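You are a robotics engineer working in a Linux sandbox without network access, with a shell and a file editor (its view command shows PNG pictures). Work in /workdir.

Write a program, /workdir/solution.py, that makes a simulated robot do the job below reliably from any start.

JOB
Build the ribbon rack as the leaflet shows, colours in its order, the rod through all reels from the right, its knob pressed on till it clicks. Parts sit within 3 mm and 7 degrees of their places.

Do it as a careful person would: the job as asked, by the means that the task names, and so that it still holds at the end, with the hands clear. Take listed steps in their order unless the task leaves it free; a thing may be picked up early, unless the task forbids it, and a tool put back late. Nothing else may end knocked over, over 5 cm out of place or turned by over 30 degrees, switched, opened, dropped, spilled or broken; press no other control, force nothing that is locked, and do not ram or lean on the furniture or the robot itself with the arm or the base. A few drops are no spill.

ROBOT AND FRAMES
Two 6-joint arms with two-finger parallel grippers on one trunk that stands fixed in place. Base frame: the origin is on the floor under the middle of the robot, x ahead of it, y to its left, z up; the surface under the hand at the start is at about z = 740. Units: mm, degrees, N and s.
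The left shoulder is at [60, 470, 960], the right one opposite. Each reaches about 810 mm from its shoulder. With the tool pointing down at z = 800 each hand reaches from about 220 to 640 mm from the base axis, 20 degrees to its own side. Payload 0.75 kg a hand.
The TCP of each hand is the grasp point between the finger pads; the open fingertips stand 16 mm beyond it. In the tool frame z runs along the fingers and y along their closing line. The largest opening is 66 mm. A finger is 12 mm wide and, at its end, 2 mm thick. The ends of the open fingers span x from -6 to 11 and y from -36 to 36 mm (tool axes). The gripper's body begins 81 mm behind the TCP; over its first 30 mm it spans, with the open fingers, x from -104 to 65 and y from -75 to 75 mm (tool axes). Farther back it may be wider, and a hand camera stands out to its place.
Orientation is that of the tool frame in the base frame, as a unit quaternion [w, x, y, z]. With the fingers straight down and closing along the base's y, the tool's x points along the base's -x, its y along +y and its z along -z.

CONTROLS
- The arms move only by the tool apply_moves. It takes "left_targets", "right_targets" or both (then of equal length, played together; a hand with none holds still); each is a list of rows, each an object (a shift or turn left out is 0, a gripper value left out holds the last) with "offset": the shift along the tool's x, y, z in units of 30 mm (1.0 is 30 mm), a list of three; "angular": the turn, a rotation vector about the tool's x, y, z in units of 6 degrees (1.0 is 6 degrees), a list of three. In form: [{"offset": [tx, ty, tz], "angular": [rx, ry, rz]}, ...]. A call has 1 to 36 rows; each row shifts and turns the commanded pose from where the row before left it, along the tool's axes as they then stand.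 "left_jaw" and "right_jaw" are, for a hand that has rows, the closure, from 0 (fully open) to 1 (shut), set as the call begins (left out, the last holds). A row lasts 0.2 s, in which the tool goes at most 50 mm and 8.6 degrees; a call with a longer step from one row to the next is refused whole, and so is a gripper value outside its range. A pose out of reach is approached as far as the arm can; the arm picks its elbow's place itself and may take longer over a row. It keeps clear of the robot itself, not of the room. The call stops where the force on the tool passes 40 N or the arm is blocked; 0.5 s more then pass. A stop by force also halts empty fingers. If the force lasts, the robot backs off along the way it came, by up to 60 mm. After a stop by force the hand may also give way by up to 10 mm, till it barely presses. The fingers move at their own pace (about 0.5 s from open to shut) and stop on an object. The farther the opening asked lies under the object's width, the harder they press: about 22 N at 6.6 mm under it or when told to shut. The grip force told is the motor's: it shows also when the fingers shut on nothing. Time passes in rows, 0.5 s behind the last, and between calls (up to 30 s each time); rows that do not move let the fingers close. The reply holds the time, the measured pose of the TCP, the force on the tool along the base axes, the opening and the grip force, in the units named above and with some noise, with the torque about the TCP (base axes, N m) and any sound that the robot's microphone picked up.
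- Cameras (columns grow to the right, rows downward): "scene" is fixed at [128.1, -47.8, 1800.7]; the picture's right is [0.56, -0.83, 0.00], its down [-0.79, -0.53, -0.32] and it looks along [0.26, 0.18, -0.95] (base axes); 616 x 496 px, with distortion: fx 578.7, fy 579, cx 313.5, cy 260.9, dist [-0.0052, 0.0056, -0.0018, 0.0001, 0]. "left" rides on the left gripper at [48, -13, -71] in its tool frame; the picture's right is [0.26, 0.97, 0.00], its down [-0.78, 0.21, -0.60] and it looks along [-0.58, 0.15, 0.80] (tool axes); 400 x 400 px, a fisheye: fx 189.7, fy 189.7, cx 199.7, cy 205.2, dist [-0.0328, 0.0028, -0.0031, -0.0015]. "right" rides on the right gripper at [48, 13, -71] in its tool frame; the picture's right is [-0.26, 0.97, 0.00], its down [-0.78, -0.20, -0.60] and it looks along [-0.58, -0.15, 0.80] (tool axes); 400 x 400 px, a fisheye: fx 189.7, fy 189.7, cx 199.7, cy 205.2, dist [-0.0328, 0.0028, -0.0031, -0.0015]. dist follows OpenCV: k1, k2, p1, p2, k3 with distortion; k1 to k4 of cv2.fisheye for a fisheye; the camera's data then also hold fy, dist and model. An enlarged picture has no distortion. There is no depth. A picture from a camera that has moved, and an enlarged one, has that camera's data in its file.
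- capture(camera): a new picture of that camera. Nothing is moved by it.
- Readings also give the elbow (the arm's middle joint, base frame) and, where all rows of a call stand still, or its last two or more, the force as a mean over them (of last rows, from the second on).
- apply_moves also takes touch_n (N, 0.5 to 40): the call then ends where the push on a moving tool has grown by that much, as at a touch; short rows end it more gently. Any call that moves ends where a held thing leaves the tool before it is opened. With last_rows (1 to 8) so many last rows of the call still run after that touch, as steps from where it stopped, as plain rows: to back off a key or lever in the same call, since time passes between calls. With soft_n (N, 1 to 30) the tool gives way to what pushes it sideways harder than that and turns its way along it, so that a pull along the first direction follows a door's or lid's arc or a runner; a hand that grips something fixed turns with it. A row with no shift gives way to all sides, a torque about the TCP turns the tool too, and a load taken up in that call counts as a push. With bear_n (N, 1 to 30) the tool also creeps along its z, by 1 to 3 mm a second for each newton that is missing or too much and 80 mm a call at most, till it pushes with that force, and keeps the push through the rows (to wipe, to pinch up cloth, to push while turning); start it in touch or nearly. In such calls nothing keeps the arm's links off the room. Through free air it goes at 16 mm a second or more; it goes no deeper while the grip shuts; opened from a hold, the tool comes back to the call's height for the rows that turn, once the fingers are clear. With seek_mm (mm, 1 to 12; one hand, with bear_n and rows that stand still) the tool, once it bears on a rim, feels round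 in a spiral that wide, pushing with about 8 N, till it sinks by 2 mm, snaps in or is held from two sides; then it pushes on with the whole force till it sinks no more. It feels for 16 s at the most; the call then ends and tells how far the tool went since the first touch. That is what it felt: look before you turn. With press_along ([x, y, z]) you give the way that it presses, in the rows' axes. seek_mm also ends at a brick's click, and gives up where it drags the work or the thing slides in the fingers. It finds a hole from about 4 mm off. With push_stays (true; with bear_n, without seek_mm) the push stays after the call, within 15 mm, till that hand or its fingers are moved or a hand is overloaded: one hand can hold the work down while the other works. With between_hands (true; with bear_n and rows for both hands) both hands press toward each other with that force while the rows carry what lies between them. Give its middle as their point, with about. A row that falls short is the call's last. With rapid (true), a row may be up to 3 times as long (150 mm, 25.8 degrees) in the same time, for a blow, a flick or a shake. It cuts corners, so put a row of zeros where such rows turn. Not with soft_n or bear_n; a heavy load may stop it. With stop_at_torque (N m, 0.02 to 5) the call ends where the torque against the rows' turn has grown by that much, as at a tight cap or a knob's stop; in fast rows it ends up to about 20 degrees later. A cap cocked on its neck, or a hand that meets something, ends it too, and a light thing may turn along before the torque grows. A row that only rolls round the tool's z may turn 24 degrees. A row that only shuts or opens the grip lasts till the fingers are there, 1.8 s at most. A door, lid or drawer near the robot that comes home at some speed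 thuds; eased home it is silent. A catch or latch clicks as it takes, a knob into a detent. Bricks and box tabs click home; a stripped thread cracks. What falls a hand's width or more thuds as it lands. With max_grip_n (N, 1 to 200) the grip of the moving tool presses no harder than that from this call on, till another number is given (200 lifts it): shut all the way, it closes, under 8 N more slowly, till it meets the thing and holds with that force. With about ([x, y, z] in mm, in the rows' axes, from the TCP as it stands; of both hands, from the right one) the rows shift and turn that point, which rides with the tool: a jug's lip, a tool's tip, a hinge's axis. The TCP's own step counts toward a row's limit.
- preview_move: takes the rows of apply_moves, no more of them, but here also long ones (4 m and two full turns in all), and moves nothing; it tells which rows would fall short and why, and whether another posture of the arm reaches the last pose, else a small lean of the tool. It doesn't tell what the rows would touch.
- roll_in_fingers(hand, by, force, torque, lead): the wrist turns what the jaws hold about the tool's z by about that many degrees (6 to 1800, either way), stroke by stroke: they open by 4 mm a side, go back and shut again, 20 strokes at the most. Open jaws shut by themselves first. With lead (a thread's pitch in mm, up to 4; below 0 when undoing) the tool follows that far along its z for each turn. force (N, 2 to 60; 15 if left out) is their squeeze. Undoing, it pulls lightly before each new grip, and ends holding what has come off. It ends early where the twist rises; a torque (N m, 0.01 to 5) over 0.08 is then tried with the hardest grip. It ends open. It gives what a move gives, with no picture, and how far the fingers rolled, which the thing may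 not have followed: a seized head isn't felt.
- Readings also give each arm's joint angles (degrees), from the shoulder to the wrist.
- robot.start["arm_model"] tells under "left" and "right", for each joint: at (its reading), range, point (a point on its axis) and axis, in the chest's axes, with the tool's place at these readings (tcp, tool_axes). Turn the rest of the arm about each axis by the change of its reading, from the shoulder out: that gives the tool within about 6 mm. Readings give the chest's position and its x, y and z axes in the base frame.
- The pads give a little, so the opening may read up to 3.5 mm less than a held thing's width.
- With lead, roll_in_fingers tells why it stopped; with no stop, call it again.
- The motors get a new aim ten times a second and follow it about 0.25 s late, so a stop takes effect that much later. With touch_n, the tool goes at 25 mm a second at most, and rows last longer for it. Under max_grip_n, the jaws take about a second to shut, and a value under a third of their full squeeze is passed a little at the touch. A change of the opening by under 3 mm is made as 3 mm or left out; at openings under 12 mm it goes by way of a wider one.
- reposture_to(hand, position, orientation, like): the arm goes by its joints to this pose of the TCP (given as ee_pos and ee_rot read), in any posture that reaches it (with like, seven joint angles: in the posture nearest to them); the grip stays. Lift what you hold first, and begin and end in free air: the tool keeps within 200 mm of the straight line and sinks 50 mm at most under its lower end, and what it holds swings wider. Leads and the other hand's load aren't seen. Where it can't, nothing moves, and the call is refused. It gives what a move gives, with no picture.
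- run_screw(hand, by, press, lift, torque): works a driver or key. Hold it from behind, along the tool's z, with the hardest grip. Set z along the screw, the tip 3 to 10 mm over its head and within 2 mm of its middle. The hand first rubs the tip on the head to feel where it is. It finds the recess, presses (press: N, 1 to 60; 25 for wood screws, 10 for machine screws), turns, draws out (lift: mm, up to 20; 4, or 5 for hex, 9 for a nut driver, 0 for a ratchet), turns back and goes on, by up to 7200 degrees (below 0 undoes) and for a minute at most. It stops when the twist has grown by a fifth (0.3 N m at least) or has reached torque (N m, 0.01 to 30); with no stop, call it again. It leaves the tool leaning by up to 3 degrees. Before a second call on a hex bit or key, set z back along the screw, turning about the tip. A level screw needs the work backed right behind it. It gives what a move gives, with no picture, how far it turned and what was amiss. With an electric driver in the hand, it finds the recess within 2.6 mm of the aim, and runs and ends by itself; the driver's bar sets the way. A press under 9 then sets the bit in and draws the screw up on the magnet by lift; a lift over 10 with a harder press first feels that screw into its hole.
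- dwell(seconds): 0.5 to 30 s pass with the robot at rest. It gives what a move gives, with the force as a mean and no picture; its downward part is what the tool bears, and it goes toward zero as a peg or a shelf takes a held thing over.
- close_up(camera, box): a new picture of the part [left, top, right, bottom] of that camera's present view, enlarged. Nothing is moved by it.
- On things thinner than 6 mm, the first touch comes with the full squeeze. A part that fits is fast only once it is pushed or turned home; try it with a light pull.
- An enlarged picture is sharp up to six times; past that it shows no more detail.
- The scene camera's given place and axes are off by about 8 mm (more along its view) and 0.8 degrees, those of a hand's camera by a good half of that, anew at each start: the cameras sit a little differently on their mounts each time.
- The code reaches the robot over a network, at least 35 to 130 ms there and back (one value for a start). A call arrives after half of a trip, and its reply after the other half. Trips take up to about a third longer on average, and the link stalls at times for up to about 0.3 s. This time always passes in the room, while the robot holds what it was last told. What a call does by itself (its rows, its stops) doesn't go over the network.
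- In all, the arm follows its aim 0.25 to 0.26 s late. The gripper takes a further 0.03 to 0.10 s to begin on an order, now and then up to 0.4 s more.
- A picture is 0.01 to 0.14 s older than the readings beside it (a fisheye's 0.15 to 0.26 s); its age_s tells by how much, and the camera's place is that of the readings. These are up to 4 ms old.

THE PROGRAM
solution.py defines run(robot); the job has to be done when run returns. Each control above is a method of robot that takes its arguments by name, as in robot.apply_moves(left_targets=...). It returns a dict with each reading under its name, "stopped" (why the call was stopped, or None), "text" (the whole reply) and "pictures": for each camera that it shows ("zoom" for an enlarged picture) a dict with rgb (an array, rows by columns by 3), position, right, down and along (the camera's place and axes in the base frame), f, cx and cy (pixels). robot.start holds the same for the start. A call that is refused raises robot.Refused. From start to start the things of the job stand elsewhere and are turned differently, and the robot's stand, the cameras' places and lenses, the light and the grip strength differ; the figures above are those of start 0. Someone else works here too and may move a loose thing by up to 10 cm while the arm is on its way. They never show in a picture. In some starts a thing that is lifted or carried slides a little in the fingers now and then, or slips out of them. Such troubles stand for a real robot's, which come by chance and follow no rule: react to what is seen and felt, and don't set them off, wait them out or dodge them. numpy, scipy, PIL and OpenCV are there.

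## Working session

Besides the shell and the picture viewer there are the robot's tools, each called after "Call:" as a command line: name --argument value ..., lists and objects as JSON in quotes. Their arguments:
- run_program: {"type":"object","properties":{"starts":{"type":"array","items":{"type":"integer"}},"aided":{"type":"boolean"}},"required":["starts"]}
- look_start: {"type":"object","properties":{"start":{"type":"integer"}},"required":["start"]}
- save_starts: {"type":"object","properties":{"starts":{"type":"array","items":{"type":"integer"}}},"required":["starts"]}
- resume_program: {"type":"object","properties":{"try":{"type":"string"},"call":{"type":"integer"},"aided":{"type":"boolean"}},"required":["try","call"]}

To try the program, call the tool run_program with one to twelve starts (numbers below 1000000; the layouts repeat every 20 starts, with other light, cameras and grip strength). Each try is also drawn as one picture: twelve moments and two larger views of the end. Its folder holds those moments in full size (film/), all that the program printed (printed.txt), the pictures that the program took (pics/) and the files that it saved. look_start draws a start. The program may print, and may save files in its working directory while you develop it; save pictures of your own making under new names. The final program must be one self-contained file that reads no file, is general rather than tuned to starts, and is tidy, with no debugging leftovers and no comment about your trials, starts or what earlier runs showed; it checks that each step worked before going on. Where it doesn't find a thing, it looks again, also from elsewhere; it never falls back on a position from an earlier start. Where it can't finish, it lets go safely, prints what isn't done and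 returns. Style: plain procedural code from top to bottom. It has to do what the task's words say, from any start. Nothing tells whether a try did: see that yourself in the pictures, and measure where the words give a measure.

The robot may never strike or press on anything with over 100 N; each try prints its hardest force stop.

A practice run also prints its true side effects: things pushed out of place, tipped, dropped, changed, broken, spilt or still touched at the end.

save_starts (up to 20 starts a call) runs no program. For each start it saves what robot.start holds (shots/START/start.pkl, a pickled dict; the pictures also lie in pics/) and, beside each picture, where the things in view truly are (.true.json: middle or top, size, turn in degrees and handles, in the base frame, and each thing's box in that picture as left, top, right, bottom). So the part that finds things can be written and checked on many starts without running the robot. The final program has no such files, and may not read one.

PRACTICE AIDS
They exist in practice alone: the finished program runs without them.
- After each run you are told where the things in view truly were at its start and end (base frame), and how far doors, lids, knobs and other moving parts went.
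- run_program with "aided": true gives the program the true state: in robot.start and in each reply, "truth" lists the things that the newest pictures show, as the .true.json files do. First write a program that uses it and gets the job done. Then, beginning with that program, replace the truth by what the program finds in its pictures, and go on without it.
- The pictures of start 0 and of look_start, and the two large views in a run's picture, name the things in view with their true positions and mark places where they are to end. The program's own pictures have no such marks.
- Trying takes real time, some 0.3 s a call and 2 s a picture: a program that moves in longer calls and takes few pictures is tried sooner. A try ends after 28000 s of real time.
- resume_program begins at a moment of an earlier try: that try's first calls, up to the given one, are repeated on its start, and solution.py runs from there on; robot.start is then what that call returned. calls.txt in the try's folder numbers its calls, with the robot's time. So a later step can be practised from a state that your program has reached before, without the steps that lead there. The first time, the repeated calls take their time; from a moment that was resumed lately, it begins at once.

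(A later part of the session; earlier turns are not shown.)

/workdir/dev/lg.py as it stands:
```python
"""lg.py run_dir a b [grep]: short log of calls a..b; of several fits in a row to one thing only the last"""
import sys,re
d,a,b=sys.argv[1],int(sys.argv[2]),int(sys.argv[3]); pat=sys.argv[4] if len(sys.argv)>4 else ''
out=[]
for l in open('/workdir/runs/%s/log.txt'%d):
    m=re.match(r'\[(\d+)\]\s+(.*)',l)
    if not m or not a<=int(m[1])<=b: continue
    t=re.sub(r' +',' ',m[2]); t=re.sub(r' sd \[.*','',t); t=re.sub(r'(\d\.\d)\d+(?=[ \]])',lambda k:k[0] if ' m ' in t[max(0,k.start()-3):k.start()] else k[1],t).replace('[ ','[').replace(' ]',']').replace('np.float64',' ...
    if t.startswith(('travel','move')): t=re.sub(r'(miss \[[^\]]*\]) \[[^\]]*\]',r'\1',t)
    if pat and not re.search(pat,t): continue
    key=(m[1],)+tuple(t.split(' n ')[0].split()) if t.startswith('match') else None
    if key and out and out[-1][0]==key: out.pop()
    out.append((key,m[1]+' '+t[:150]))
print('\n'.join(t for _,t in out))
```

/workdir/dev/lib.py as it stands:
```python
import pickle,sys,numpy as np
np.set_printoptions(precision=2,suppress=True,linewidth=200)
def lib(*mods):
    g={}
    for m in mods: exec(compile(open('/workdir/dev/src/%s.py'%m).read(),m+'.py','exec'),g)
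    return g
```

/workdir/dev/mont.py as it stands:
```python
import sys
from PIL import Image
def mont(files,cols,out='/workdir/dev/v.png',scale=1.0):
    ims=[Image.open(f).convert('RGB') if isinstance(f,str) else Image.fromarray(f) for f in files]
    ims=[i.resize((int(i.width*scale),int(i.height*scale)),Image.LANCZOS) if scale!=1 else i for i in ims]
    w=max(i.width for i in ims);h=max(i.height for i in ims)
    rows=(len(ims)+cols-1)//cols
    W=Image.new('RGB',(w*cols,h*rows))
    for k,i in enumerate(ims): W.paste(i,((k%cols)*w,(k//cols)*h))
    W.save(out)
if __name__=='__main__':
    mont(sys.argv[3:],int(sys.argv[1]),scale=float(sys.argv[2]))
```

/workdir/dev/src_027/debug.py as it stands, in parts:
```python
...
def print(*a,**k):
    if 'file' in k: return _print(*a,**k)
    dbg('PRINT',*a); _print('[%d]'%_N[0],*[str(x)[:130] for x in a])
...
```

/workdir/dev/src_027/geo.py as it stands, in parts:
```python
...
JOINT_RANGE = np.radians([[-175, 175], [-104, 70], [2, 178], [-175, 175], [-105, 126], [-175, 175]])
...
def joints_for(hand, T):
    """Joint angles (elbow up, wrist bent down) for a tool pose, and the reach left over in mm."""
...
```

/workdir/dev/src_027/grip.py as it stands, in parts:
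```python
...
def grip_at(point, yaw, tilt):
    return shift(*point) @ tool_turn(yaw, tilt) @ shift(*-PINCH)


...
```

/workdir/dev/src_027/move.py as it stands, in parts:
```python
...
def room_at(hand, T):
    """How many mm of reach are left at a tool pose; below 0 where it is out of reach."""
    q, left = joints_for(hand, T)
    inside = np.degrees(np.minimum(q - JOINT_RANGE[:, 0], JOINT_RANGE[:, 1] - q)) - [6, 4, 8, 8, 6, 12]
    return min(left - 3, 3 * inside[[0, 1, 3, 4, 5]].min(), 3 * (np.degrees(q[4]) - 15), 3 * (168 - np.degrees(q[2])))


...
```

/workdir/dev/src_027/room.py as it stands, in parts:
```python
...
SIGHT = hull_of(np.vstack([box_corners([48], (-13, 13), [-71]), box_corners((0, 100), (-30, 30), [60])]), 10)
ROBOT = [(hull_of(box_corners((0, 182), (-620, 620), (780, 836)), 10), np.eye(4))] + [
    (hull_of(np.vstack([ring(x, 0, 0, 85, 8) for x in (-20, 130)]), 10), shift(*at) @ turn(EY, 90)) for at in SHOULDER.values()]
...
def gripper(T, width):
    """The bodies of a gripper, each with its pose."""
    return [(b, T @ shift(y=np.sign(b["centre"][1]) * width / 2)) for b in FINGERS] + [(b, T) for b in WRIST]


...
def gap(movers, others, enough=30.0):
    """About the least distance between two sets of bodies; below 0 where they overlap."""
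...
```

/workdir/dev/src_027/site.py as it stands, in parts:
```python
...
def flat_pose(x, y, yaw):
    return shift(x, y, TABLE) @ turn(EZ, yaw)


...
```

```bash
cd /workdir/dev; ls ../runs/027_start47/pics | head -12; python3 mont.py 3 0.6 ../runs/027_start47/ov_0011_s.jpg ../runs/027_start47/ov_0012_s.jpg ../runs/027_start47/ov_0033_s.jpg
```

```text
000_left.json
000_left.png
000_right.json
000_right.png
000_scene.json
000_scene.png
006_zoom.json
006_zoom.png
007_zoom.json
007_zoom.png
008_zoom.json
008_zoom.png
```

View /workdir/dev/v.png

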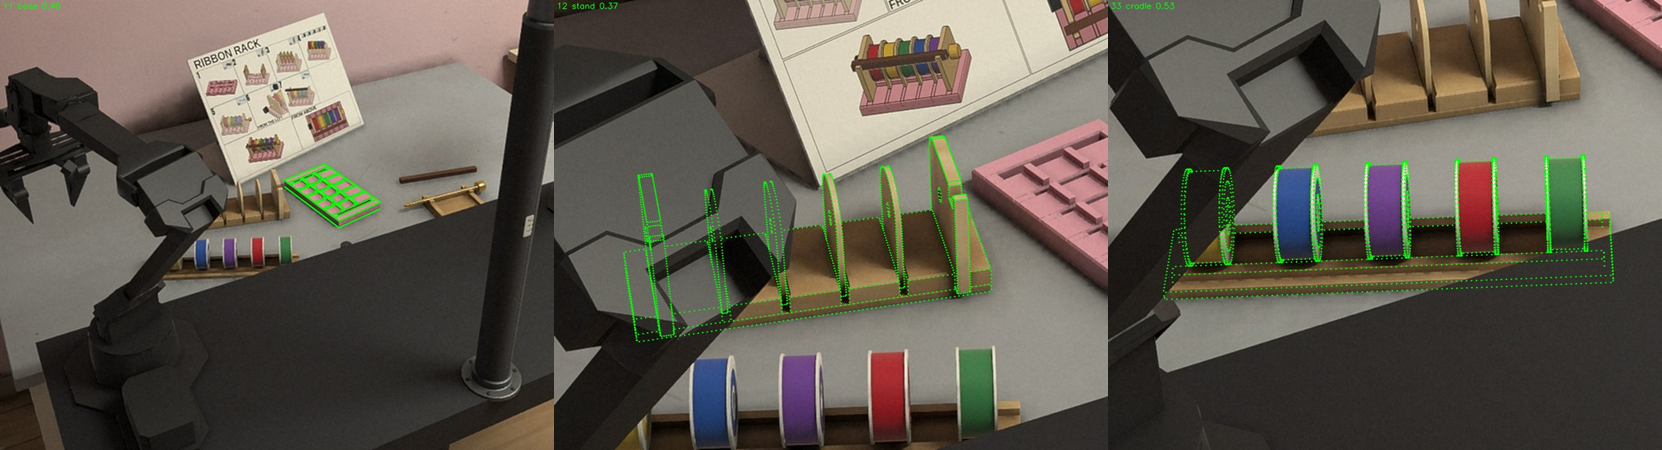

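```bash
cd /workdir/dev; python3 lg.py 027_start43 82 131 | cut -c1-170 | head -60; grep -h -A4 "FOUND stand" ../runs/02[67]*/log.txt | grep " end " | awk '{printf "%s ", $9; if (NR%4==0) printf "| "}'
```

```text
82 PRINT Trouble while setting in the end 1: the end 1 has slipped out of the fingers
82 REGROUP
84 move left at [469.3 31.8 919.] miss [0.1 -0.8 0.5] F [-0.2, -0.4, -1.8] w 10.1
85 FIND end 1
86 travel left at [213.1 530.3 1059.3] miss [1.9 -0.2 0.7] room 76 w 65.9 4.2s
87 match scene stand n 604 m 0.63 odd 0.2 chg [-0.0 0.0 0.0 0.0 -0.0 0.]
87 match scene base n 940 m 0.71 odd 0.4 chg [-0.4 0.3 0. -0.0 -0. 0.0]
87 match scene rest n 376 m 0.71 odd 1.5 chg [-0.1 0.1 0.1 0.0 -0.0 -0.0]
87 likely 204 22472 [(0.36, [532.0, 25.0, 744.0], 0), (0.33, [532.0, 20.0, 744.0], 0), (0.32, [532.0, 26.0, 744.0], -2)] 9.9s
87 likely 2680 293 [(0.34, [531.0, 18.0, 755.0], -17), (0.33, [531.0, 23.0, 755.0], -17), (0.33, [532.0, 25.0, 744.0], 0)] 55.9s
87 likely 2680 293 [(0.07, [503.0, 136.0, 799.0], 164), (0.07, [527.0, 229.0, 816.0], 146), (0.07, [500.0, 172.0, 834.0], 146)] 58.1s
87 likely 2680 293 [(0.2, [536.0, -3.0, 781.0], -162), (0.2, [529.0, 71.0, 797.0], -178), (0.2, [530.0, 71.0, 794.0], 0)] 36.0s
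88 match scene end 1 n 297 m 0.75 odd 0.7 chg [0.2 -1.7 -1.2 0.2 0.0 -0.0]
89 match scene end 1 n 297 m 0.75 odd 0.5 chg [0.1 -0.0 0.0 -0. 0.0 -0.0]
90 travel left at [551. 117.9 886.4] miss [1.1 1.7 -2.2] room 75 w 65.9 4.1s
91 match left base n 254 m 0.68 odd 0.3 chg [-0.3 -0.0 0.4 -0.0 0.0 -0.0]
91 match left end 1 n 309 m 0.71 odd 2.8 chg [-0.0 0.3 0.6 -0.1 -0.0 0.1]
92 travel left at [510.7 44.3 868.3] miss [1.7 -0.2 -2.2] room 36 w 65.9 3.8s
93 match left base n 220 m 0.65 odd 2.6 chg [0.6 -1.1 -1.1 -0.1 -0.2 -0.1]
93 match left end 1 n 267 m 0.79 odd 20.5 chg [-1.2 0.5 1.2 -0.2 -0.7 0.0]
93 FOUND end 1 scene [531.1 24.2 744.4] yaw -125.1 up [-1. -0. -0.]
94 TRUE end 1 (([3.1, -1.9, 0.4]), [566.0, 26.0, 744.0], 31.0, 90)
94 SITE (([450.77, 35.6]), (-98.56965811122225)) now [450.7 35.6] -98.56965811122225
94 STEP setting in the end 1
94 SHIFT none 1.4s
94 DRAG end 1 left [564.0 28.3 766.7] tool z [0.4 -0.3 -0.8] way [10.9 95.8 -0.] 1.3s
95 travel left at [563.2 28. 812.1] miss [0.9 0.2 -0.3] room 36 w 29.8 6.1s
96 match left end 1 n 282 m 0.75 odd 1.5 chg [0.7 0.9 0.4 -0.0 0.0 0.2]
97 move left at [563.4 29.9 777.3] miss [0.5 -1.6 1.4] F [-1.1, 0.5, 0.7] w 0.0
97 settle left True 0 from [0.5 -1.6 1.4] [-0.1 -0.2 -0.3] to [0.5 -1.6 1.4] [-0.1 -0.2 -0.3]
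98 move left at [573. 117.1 767.6] miss [1.6 7.1 -7.9] F [4.6, -3.1, 1.7] w 0.0
98 PRINT Trouble while setting in the end 1: the end 1 is not where it was
98 REGROUP
100 move left at [572.1 118.6 815.9] miss [0.9 -1.3 1.7] F [-0.1, 0.2, -3.4] w 10.1
101 FIND end 1
102 travel left at [214.4 528.1 1058.4] miss [0.6 1.9 1.5] room 76 w 65.9 5.8s
103 match scene stand n 604 m 0.63 odd 0.2 chg [-0.0 0.0 0.0 0.0 -0.0 0.]
103 match scene base n 940 m 0.70 odd 1.5 chg [-0.1 0.2 0.0 -0.0 -0.0 0.0]
103 match scene rest n 375 m 0.71 odd 1.3 chg [-0.1 0.1 0.1 0.0 -0.0 -0.0]
103 likely 204 22472 [(0.46, [542.0, 109.0, 744.0], 174), (0.45, [542.0, 107.0, 744.0], -175), (0.43, [542.0, 114.0, 744.0], 174)] 2.4s
103 likely 2680 293 [(0.54, [533.0, 109.0, 761.0], -122), (0.51, [537.0, 110.0, 756.0], 0), (0.5, [542.0, 110.0, 756.0], 0)] 37.4s
103 likely 2680 293 [(0.22, [571.0, 167.0, 806.0], -131), (0.22, [521.0, 155.0, 784.0], -55), (0.22, [501.0, 141.0, 790.0], -55)] 43.8s
103 likely 2680 293 [(0.36, [525.0, 91.0, 766.0], 141), (0.36, [506.0, 118.0, 787.0], -131), (0.35, [511.0, 113.0, 787.0], -131)] 13.2s
104 match scene end 1 n 273 m 0.78 odd 0.2 chg [0.1 -2.2 -1.9 -0.1 0.0 -0.0]
105 match scene end 1 n 273 m 0.77 odd 0.1 chg [0.0 -0. 0.0 0.0 0.0 -0.0]
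106 travel left at [595.8 202.2 884.8] miss [-0.6 2.0 -0.4] room 23 w 65.9 4.3s
107 match left base n 436 m 0.55 odd 5.7 chg [1.0 1.2 -2.6 0.2 -0.0 0.3]
107 match left end 1 n 276 m 0.70 odd 8.9 chg [-0.8 1.1 1.4 0.2 -0. 0.1]
108 travel left at [485.8 74.9 882.4] miss [0.4 -0.3 1.8] room 62 w 65.9 5.2s
109 match left base n 154 m 0.72 odd 3.8 chg [-0.3 0.7 -0.5 -0.3 0.2 0.3]
109 match left end 1 n 293 m 0.68 odd 1.4 chg [-0.4 0.0 0.0 -0. -0.2 0.0]
109 FOUND end 1 scene [540.6 107.9 744.3] yaw -171.5 up [-1. -0. -0.]
110 TRUE end 1 (([3.6, -1.1, 0.3]), [575.0, 109.0, 744.0], 0.0, 90)
110 SITE (([450.91, 35.5]), (-98.41500351701451)) now [450.9 35.5] -98.41500351701451
110 STEP setting in the end 1
110 SHIFT none 1.9s
110 DRAG end 1 left [578.1 110.3 766.7] tool z [0.0 -0.3 -0.9] way [-18.5 -27.9 -0.] 1.0s
111 travel left at [577.9 108.6 811.1] miss [0.1 1.7 0.6] room 17 w 30.0 5.2s
112 match left end 1 n 248 m 0.70 odd 0.3 chg [0.1 0.3 -0.2 -0.0 0.1 0.1]
113 move left at [579.9 107.6 782.5] miss [-1.9 2.8 -3.8] F [-1.8, 1.1, 1.0] w 0.0
0.58 0.42 0.55 0.39 | 0.61 0.43 0.60 0.47 | 0.65 0.42 0.63 0.40 | 0.54 0.37 0.61 0.40 | 0.63 0.45 0.65 0.49 | 0.64 0.47 0.61 0.53 | 0.63 0.43 0.64 0.44 | 0.65 0.46 0.66 0.46 | 0.64 0.46 0.59 0.52 | 0.60 0.41 0.62 0.43 | 0.63 0.48 0.69 0.54 | 0.68 0.43 0.72 0.46 | 0.68 0.43 0.72 0.46 | 0.65 0.44 0.66 0.45 | 0.62 0.45 0.66 0.56 | 0.61 0.43 0.62 0.42 | 0.65 0.49 0.69 0.57 | 0.61 0.43 0.67 0.46 | 0.63 0.45 0.64 0.53 | 0.66 0.66 0.50 0.37 | 0.51 0.36 0.68 0.48 | 0.49 0.35 0.68 0.48 | 0.52 0.38 0.68 0.48 | 0.49 0.33 0.68 0.49 | 0.52 0.37 0.68 0.48 | 0.51 0.35 0.68 0.48 | 0.48 0.32 0.69 0.49 | 0.51 0.35 0.68 0.47 | 0.49 0.33 0.69 0.49 | 0.68 0.45 0.68 0.46 | 0.64 0.44 0.62 0.46 | 0.61 0.42 0.63 0.43 | 0.62 0.45 0.64 0.55 | 0.65 0.43 0.64 0.46 | 
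```

```bash
cd /workdir/dev; python3 lg.py 027_start71 78 98 | cut -c1-170 | head -50
```

```text
78 move left at [424. 21.1 821.6] miss [0.4 1.5 0.3] F [-0.4, -1.0, 1.4] w 24.6
79 match left stand n 147 m 0.59 odd 1.9 chg [0.1 -0.9 0.2 0.1 -0.0 0.1]
79 match left end 1 n 225 m 0.50 odd 5.2 chg [0.0 -0.2 -0.1 -0.4 -0.0 0.1]
80 settle left True 1 from [-0.0 1.5 0.] [-0.2 0.4 -0.2] to [-0.6 -0.0 -1.9] [-0.2 0.3 -0.1]
81 jaw left 0 8.2 28.5
82 move left at [425.4 23.5 848.3] miss [-0.1 -0.7 1.4] F [0.0, 0.3, -1.5] w 8.2
83 travel left at [304.6 -171.2 864.9] miss [1.4 -0.0 -0.4] room 13 w 8.2 3.7s
84 match left base n 469 m 0.59 odd 1.7 chg [0.6 -0.5 0.6 -0.1 -0.2 0.1]
84 match left end 1 n 252 m 0.61 odd 1.9 chg [0.3 0.2 -0.8 -0.0 -0.5 -0.1]
84 WORK end 1 [0.5 2.1 42.1 4.1 -0.2 -0.4]
85 move left at [305.1 -172.9 841.8] miss [0.6 1.3 -0.5] F [-1.0, 3.0, 0.3] w 8.2
86 match left base n 452 m 0.56 odd 0.9 chg [0.3 -0.0 0.3 0.0 -0.1 0.]
86 match left end 1 n 252 m 0.60 odd 0.2 chg [-0.2 -0.0 -0.0 -0.0 0.1 0.0]
86 WORK end 1 [1.3 2.6 19.7 3.8 0.1 -0.2]
90 settle left True 4 from [-1.2 0.2 -1.6] [0.1 -0.1 0.2] to [-0.5 -0.7 0.0] [0.1 -0.1 -0.1]
90 PRINT Trouble while setting in the end 1: a place is out of the left hand's reach
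90 REGROUP
92 move left at [306.5 -172.3 888.6] miss [-0.5 -0.5 1.2] F [0.7, -1.3, -2.1] w 8.2
93 SITE (([350., -100.]), (-115.0)) now [345.7 -102.0] -114.64929817831835
93 STEP setting in the end 1
94 travel left at [305.1 -169.9 862.9] miss [0.5 -1.6 2.3] room 13 w 8.2 6.1s
95 match left base n 475 m 0.60 odd 1.1 chg [-0.3 -0.1 -0.6 -0.1 -0.0 -0.1]
95 match left end 1 n 250 m 0.60 odd 0.1 chg [0.0 0.0 -0.0 0.0 -0.0 -0.1]
95 WORK end 1 [-1.3 1.8 41.6 4.1 0.2 -0.0]
96 move left at [304.7 -171.5 840.] miss [0.9 -0.0 1.2] F [-0.8, 4.4, 0.5] w 8.2
97 match left base n 489 m 0.56 odd 2.2 chg [0.2 -0.3 0.7 -0.0 -0.0 0.0]
97 match left end 1 n 250 m 0.59 odd 0.0 chg [-0.0 -0.1 -0.0 -0.1 0.0 0.0]
97 WORK end 1 [-0.1 1.7 17.6 3.6 0.3 -0.0]
97 settle left True 0 from [0.2 1.1 0.3] [0.3 -0.3 0.0] to [0.2 1.1 0.3] [0.3 -0.3 0.0]
97 PRINT Trouble while setting in the end 1: a place is out of the left hand's reach
97 REGROUP
```

```bash
cd /workdir/dev; python3 - <<'EOF'
from t_plan import *
for site in ((345.7,-102,-114.6),(330,-90,-110),(320,-80,-115),(300,-80,-105)):
  B=flat_pose(*site)
  for tilt in (34,40,46,51,56):
    out=[]
    for z in (114,90,72):
        T=B@grip_at((80,0,z),90,tilt+(4 if z>80 else 0)); q,left=joints_for('left',T); out.append('%4.0f %4.0f %s'%(room_at('left',T),left,np.degrees(q[3:]).round()))
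    print(site,tilt,' | '.join(out), '%.0f'%gap([(SIGHT,T)],ROBOT),'%.0f'%gap(gripper(T,25),ROBOT))
print(np.degrees(JOINT_RANGE))
EOF
```

```text
(345.7, -102, -114.6) 34  -21   -5 [ 31.  73. -56.] |  -28   -3 [ 31.  71. -57.] |  -30  -10 [ 27.  72. -55.] 30 23
(345.7, -102, -114.6) 40    1    7 [ 39.  63. -65.] |   -3    8 [ 40.  60. -67.] |  -21    2 [ 35.  65. -62.] 30 15
(345.7, -102, -114.6) 46   11   17 [ 49.  57. -74.] |    5   17 [ 50.  55. -77.] |   -5   12 [ 44.  57. -72.] 30 8
(345.7, -102, -114.6) 51   15   24 [ 57.  54. -82.] |    8   24 [ 59.  53. -85.] |    0   19 [ 53.  53. -80.] 30 10
(345.7, -102, -114.6) 56   16   30 [ 66.  53. -90.] |    8   29 [ 67.  52. -93.] |    2   25 [ 61.  52. -88.] 30 10
(330, -90, -110) 34  -21   -2 [ 33.  76. -61.] |  -22    0 [ 33.  73. -63.] |  -30   -6 [ 29.  75. -61.] 30 16
(330, -90, -110) 40    4    8 [ 41.  66. -71.] |   -1   10 [ 42.  63. -73.] |  -13    4 [ 37.  66. -69.] 30 9
(330, -90, -110) 46   11   17 [ 50.  61. -79.] |    5   18 [ 51.  59. -81.] |   -3   13 [ 46.  60. -77.] 30 2
(330, -90, -110) 51   14   23 [ 57.  59. -86.] |    7   23 [ 59.  58. -88.] |    0   19 [ 53.  58. -84.] 21 -1
(330, -90, -110) 56   14   28 [ 65.  58. -93.] |    7   28 [ 66.  57. -95.] |    1   24 [ 61.  57. -91.] 14 -2
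(320, -80, -115) 34   20   23 [ 35.  60. -66.] |   22   25 [ 36.  58. -68.] |   12   19 [ 31.  60. -64.] 22 6
(320, -80, -115) 40   31   34 [ 44.  56. -75.] |   28   36 [ 45.  54. -77.] |   20   30 [ 40.  55. -73.] 18 0
(320, -80, -115) 46   37   44 [ 54.  53. -84.] |   30   45 [ 55.  51. -87.] |   23   39 [ 50.  51. -82.] 15 -6
(320, -80, -115) 51   37   51 [ 62.  52. -92.] |   30   51 [ 64.  50. -95.] |   24   46 [ 58.  50. -90.] 9 -11
(320, -80, -115) 56   36   56 [ 70.  52. -99.] |   28   56 [  72.   51. -102.] |   24   51 [ 67.  50. -98.] 10 -16
(300, -80, -105) 34  -13    1 [ 35.  78. -68.] |  -12    3 [ 36.  74. -72.] |  -30   -2 [ 31.  78. -67.] 15 1
(300, -80, -105) 40    4    9 [ 43.  71. -77.] |   -0   10 [ 44.  68. -79.] |  -10    6 [ 39.  70. -76.] 10 -5
(300, -80, -105) 46    9   15 [ 51.  67. -84.] |    3   16 [ 52.  66. -86.] |   -3   12 [ 47.  66. -83.] 7 -12
(300, -80, -105) 51   11   20 [ 57.  66. -90.] |    4   20 [ 58.  65. -92.] |   -2   17 [ 54.  64. -89.] 4 -15
(300, -80, -105) 56   10   24 [ 64.  66. -95.] |    3   23 [ 65.  65. -97.] |   -2   20 [ 60.  64. -94.] 4 -21
[[-175.  175.]
 [-104.   70.]
 [   2.  178.]
 [-175.  175.]
 [-105.  126.]
 [-175.  175.]]
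```

```bash
cd /workdir/dev; python3 lg.py 027_start42 388 416 "move|travel|PRINT|WORK|GRASP|press|settle|STOP|jaw" | cut -c1-150 | head -24; echo; python3 lg.py 027_start49 700 746 "move|travel|PRINT|WORK|GRASP|press|settle|STOP|jaw|FOUND|TRUE|match.*bar" | cut -c1-150 | head -50
```

```text
388 move right at [355.1 -145. 802.5] miss [-0.7 2.4 2.4] F [-2.1, -3.3, -1.6] w 22.7
390 move right at [365.9 -109.7 801.6] miss [-1.3 3.6 3.4] F [-2.2, -2.9, -1.6] w 22.7
394 settle right True 2 from [-3.3 -0. -0.] [0. 0. 0.] to [0.4 0.0 -1.7] [-0.0 -0.0 -0.0]
395 STEP pressing the knob on
396 GRASP left knob ease 23.0 z [0.1 -0.6 -0.7] y [0.9 0.1 0.]
397 travel left at [348.3 248.5 807.9] miss [1.1 0.5 -1.1] room 64 w 44.2 20.2s
399 move left at [379.7 254.7 772.] miss [-3.6 0.0 -10.2] F [-13.0, 10.8, 28.4] w 42.2
401 STOPPED stopped in row 2 (left hand): the force on the tool passed its limit at 45 N (the readings are from after the stop); the commanded pose is
402 PRINT Trouble while pressing the knob on: stopped in row 2 (left hand): the force on the tool passed its limit at 45 N (the readings are from afte
404 move left at [378.1 253.9 821.8] miss [0.2 0.1 1.0] F [2.5, -0.2, -2.1] w 50.9
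406 jaw right 42 41.6 0.0
407 move right at [367.4 -106. 852.2] miss [-0.3 1.1 1.2] F [-0.4, 0.3, -2.8] w 51.5
407 STEP pressing the knob on
408 travel right at [214.7 -530. 1059.7] miss [0.3 0.0 0.2] room 76 w 65.6 4.5s
409 GRASP left knob ease 23.0 z [0.6 0.1 -0.7] y [-0.1 0.9 0.]
411 travel left at [373.3 249. 807.1] miss [-0.7 0.3 -0.3] room 68 w 44.2 6.5s
413 move left at [371.8 248.4 761.5] miss [0.9 -0.0 0.2] F [-0.8, 0.9, 1.5] w 44.2
414 settle left True 0 from [-0.3 0.0 0.1] [-0.1 -0.0 -0.2] to [-0.3 0.0 0.1] [-0.1 -0.0 -0.2]
415 jaw left 0 23.0 32.7
416 move left at [372.7 248.5 791.1] miss [0.1 -0.2 0.6] F [0.9, -2.2, -2.2] w 23.0

700 move right at [278.7 -206.4 758.2] miss [0.0 -0.7 -3.5] F [-3.1, -4.8, 15.9] w 11.0
701 jaw right 25 24.9 0.1
702 move right at [278.1 -208.2 802.2] miss [0.7 1.3 1.4] F [0.4, 0.1, -2.7] w 24.9
703 match right bar n 141 m 0.77 odd 11.4 chg [0.2 13.0 -0.2 -0.2 -0.0 -0.6]
704 GRASP right bar ease 22.2 z [0. 0.0 -1.] y [-1. 0.0 -0.]
705 travel right at [267.2 -277.8 803.5] miss [-0.2 0.2 0.9] room 51 w 24.9 1.4s
706 match right bar n 269 m 0.58 odd 10.1 chg [-0.9 0.8 0.1 -0.0 0.3 0.8]
707 move right at [269. -278.2 767.6] miss [-2.4 0.0 -8.0] F [-8.9, -7.9, 36.7] w 23.3
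708 match right bar n 259 m 0.54 odd 7.8 chg [-0.5 -0.2 0.7 0. 0.2 0.5]
709 STOPPED stopped in row 2 (right hand): the force on the tool passed its limit at 45 N (the readings are from after the stop); the commanded pose i
710 PRINT Trouble while laying the bar: stopped in row 2 (right hand): the force on the tool passed its limit at 45 N (the readings are from after the
713 move right at [266. -278.4 816.4] miss [2.1 1.2 1.3] F [-0.5, 0.1, -2.2] w 34.8
714 GRASP right bar ease 22.4 z [0. 0.0 -1.] y [-1. 0. -0.]
715 travel right at [267.3 -277.9 804.8] miss [-0.6 -0.5 -0.2] room 51 w 24.9 0.9s
716 match right bar n 269 m 0.49 odd 16.3 chg [-0.3 1.6 -0.0 -0.4 0.0 -0.8]
717 STOPPED stopped in row 7 (right hand): the force on the tool passed its limit at 43 N (the readings are from after the stop); the commanded pose i
718 PRINT Trouble while laying the bar: stopped in row 7 (right hand): the force on the tool passed its limit at 43 N (the readings are from after the
721 move right at [265.7 -279.5 816.9] miss [1.0 1.4 0.9] F [-0.1, 0.4, -2.4] w 35.0
722 GRASP right bar ease 22.3 z [0. 0.0 -1.] y [-1. 0.0 -0.]
723 travel right at [266.4 -278.4 804.6] miss [-0.5 -0.4 0.] room 50 w 24.9 1.4s
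724 match right bar n 271 m 0.51 odd 9.1 chg [0.1 1.0 -0.1 -0.7 -0.0 -0.2]
725 move right at [265.8 -278.6 759.9] miss [-0.6 -0.0 -0.3] F [1.1, 0.7, 1.8] w 24.9
726 match right bar n 256 m 0.34 odd 5.0 chg [-0.0 0.4 -0.3 -0.6 0.0 0.2]
726 settle right True 0 from [0.0 0.9 0.3] [-0.3 -0.0 -0.2] to [0.0 0.9 0.3] [-0.3 -0.0 -0.2]
727 jaw right 0 0.0 21.8
727 PRINT Trouble while laying the bar: the bar is not where it was
730 move right at [263.1 -280.8 807.6] miss [1.7 1.1 1.0] F [-0.6, -0.6, -3.0] w 9.9
731 travel right at [215. -529.6 1060.5] miss [0.1 -0.2 -0.5] room 76 w 65.8 4.0s
733 match scene bar n 314 m 0.83 odd 0.4 chg [14.8 -1.5 -0.0 -0.0 -0.0 1.9]
734 match scene bar n 314 m 0.83 odd 0.2 chg [0.0 0.0 -0.0 -0.0 -0.0 0.]
735 travel right at [316.3 -306.7 878.] miss [0.0 0.8 -0.2] room 101 w 65.8 4.8s
736 match right bar n 305 m 0.80 odd 0.8 chg [0.1 -0.0 -0.6 -0.1 -0.0 -0.0]
737 travel right at [267.7 -264.9 878.2] miss [-0.4 0.2 -0.4] room 116 w 65.8 5.2s
738 match right bar n 304 m 0.84 odd 1.6 chg [0.6 0.1 0.4 -0.0 -0.0 -0.0]
738 FOUND bar scene [291.6 -285.1 745.8] yaw 90.7 up [0. -0. 1.]
739 TRUE bar (([1.6, -4.1, -0.2]), [290.0, -281.0, 746.0], 91.0, 0)
740 GRASP right bar ease 22.2 z [0. -0.0 -1.] y [1. 0.0 0.]
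741 travel right at [292. -287. 804.4] miss [-0.4 -0.3 0.1] room 78 w 24.6 2.0s
742 match right bar n 271 m 0.75 odd 4.1 chg [0.5 0.5 -0.3 -0.5 -0.1 0.0]
743 move right at [292. -286.8 760.2] miss [-0.5 -0.4 -0.6] F [1.0, -0.7, 1.9] w 24.6
744 match right bar n 257 m 0.78 odd 4.0 chg [0.8 -0.4 0.9 0.3 -0.2 -0.1]
744 settle right True 0 from [0.8 -0.2 -0.6] [0.6 0.2 0.1] to [0.8 -0.2 -0.6] [0.6 0.2 0.1]
745 jaw right 0 11.0 27.8
746 move right at [290.1 -287.7 787.7] miss [1.2 -0.1 1.3] F [-0.1, -0.4, -2.7] w 11.0
```

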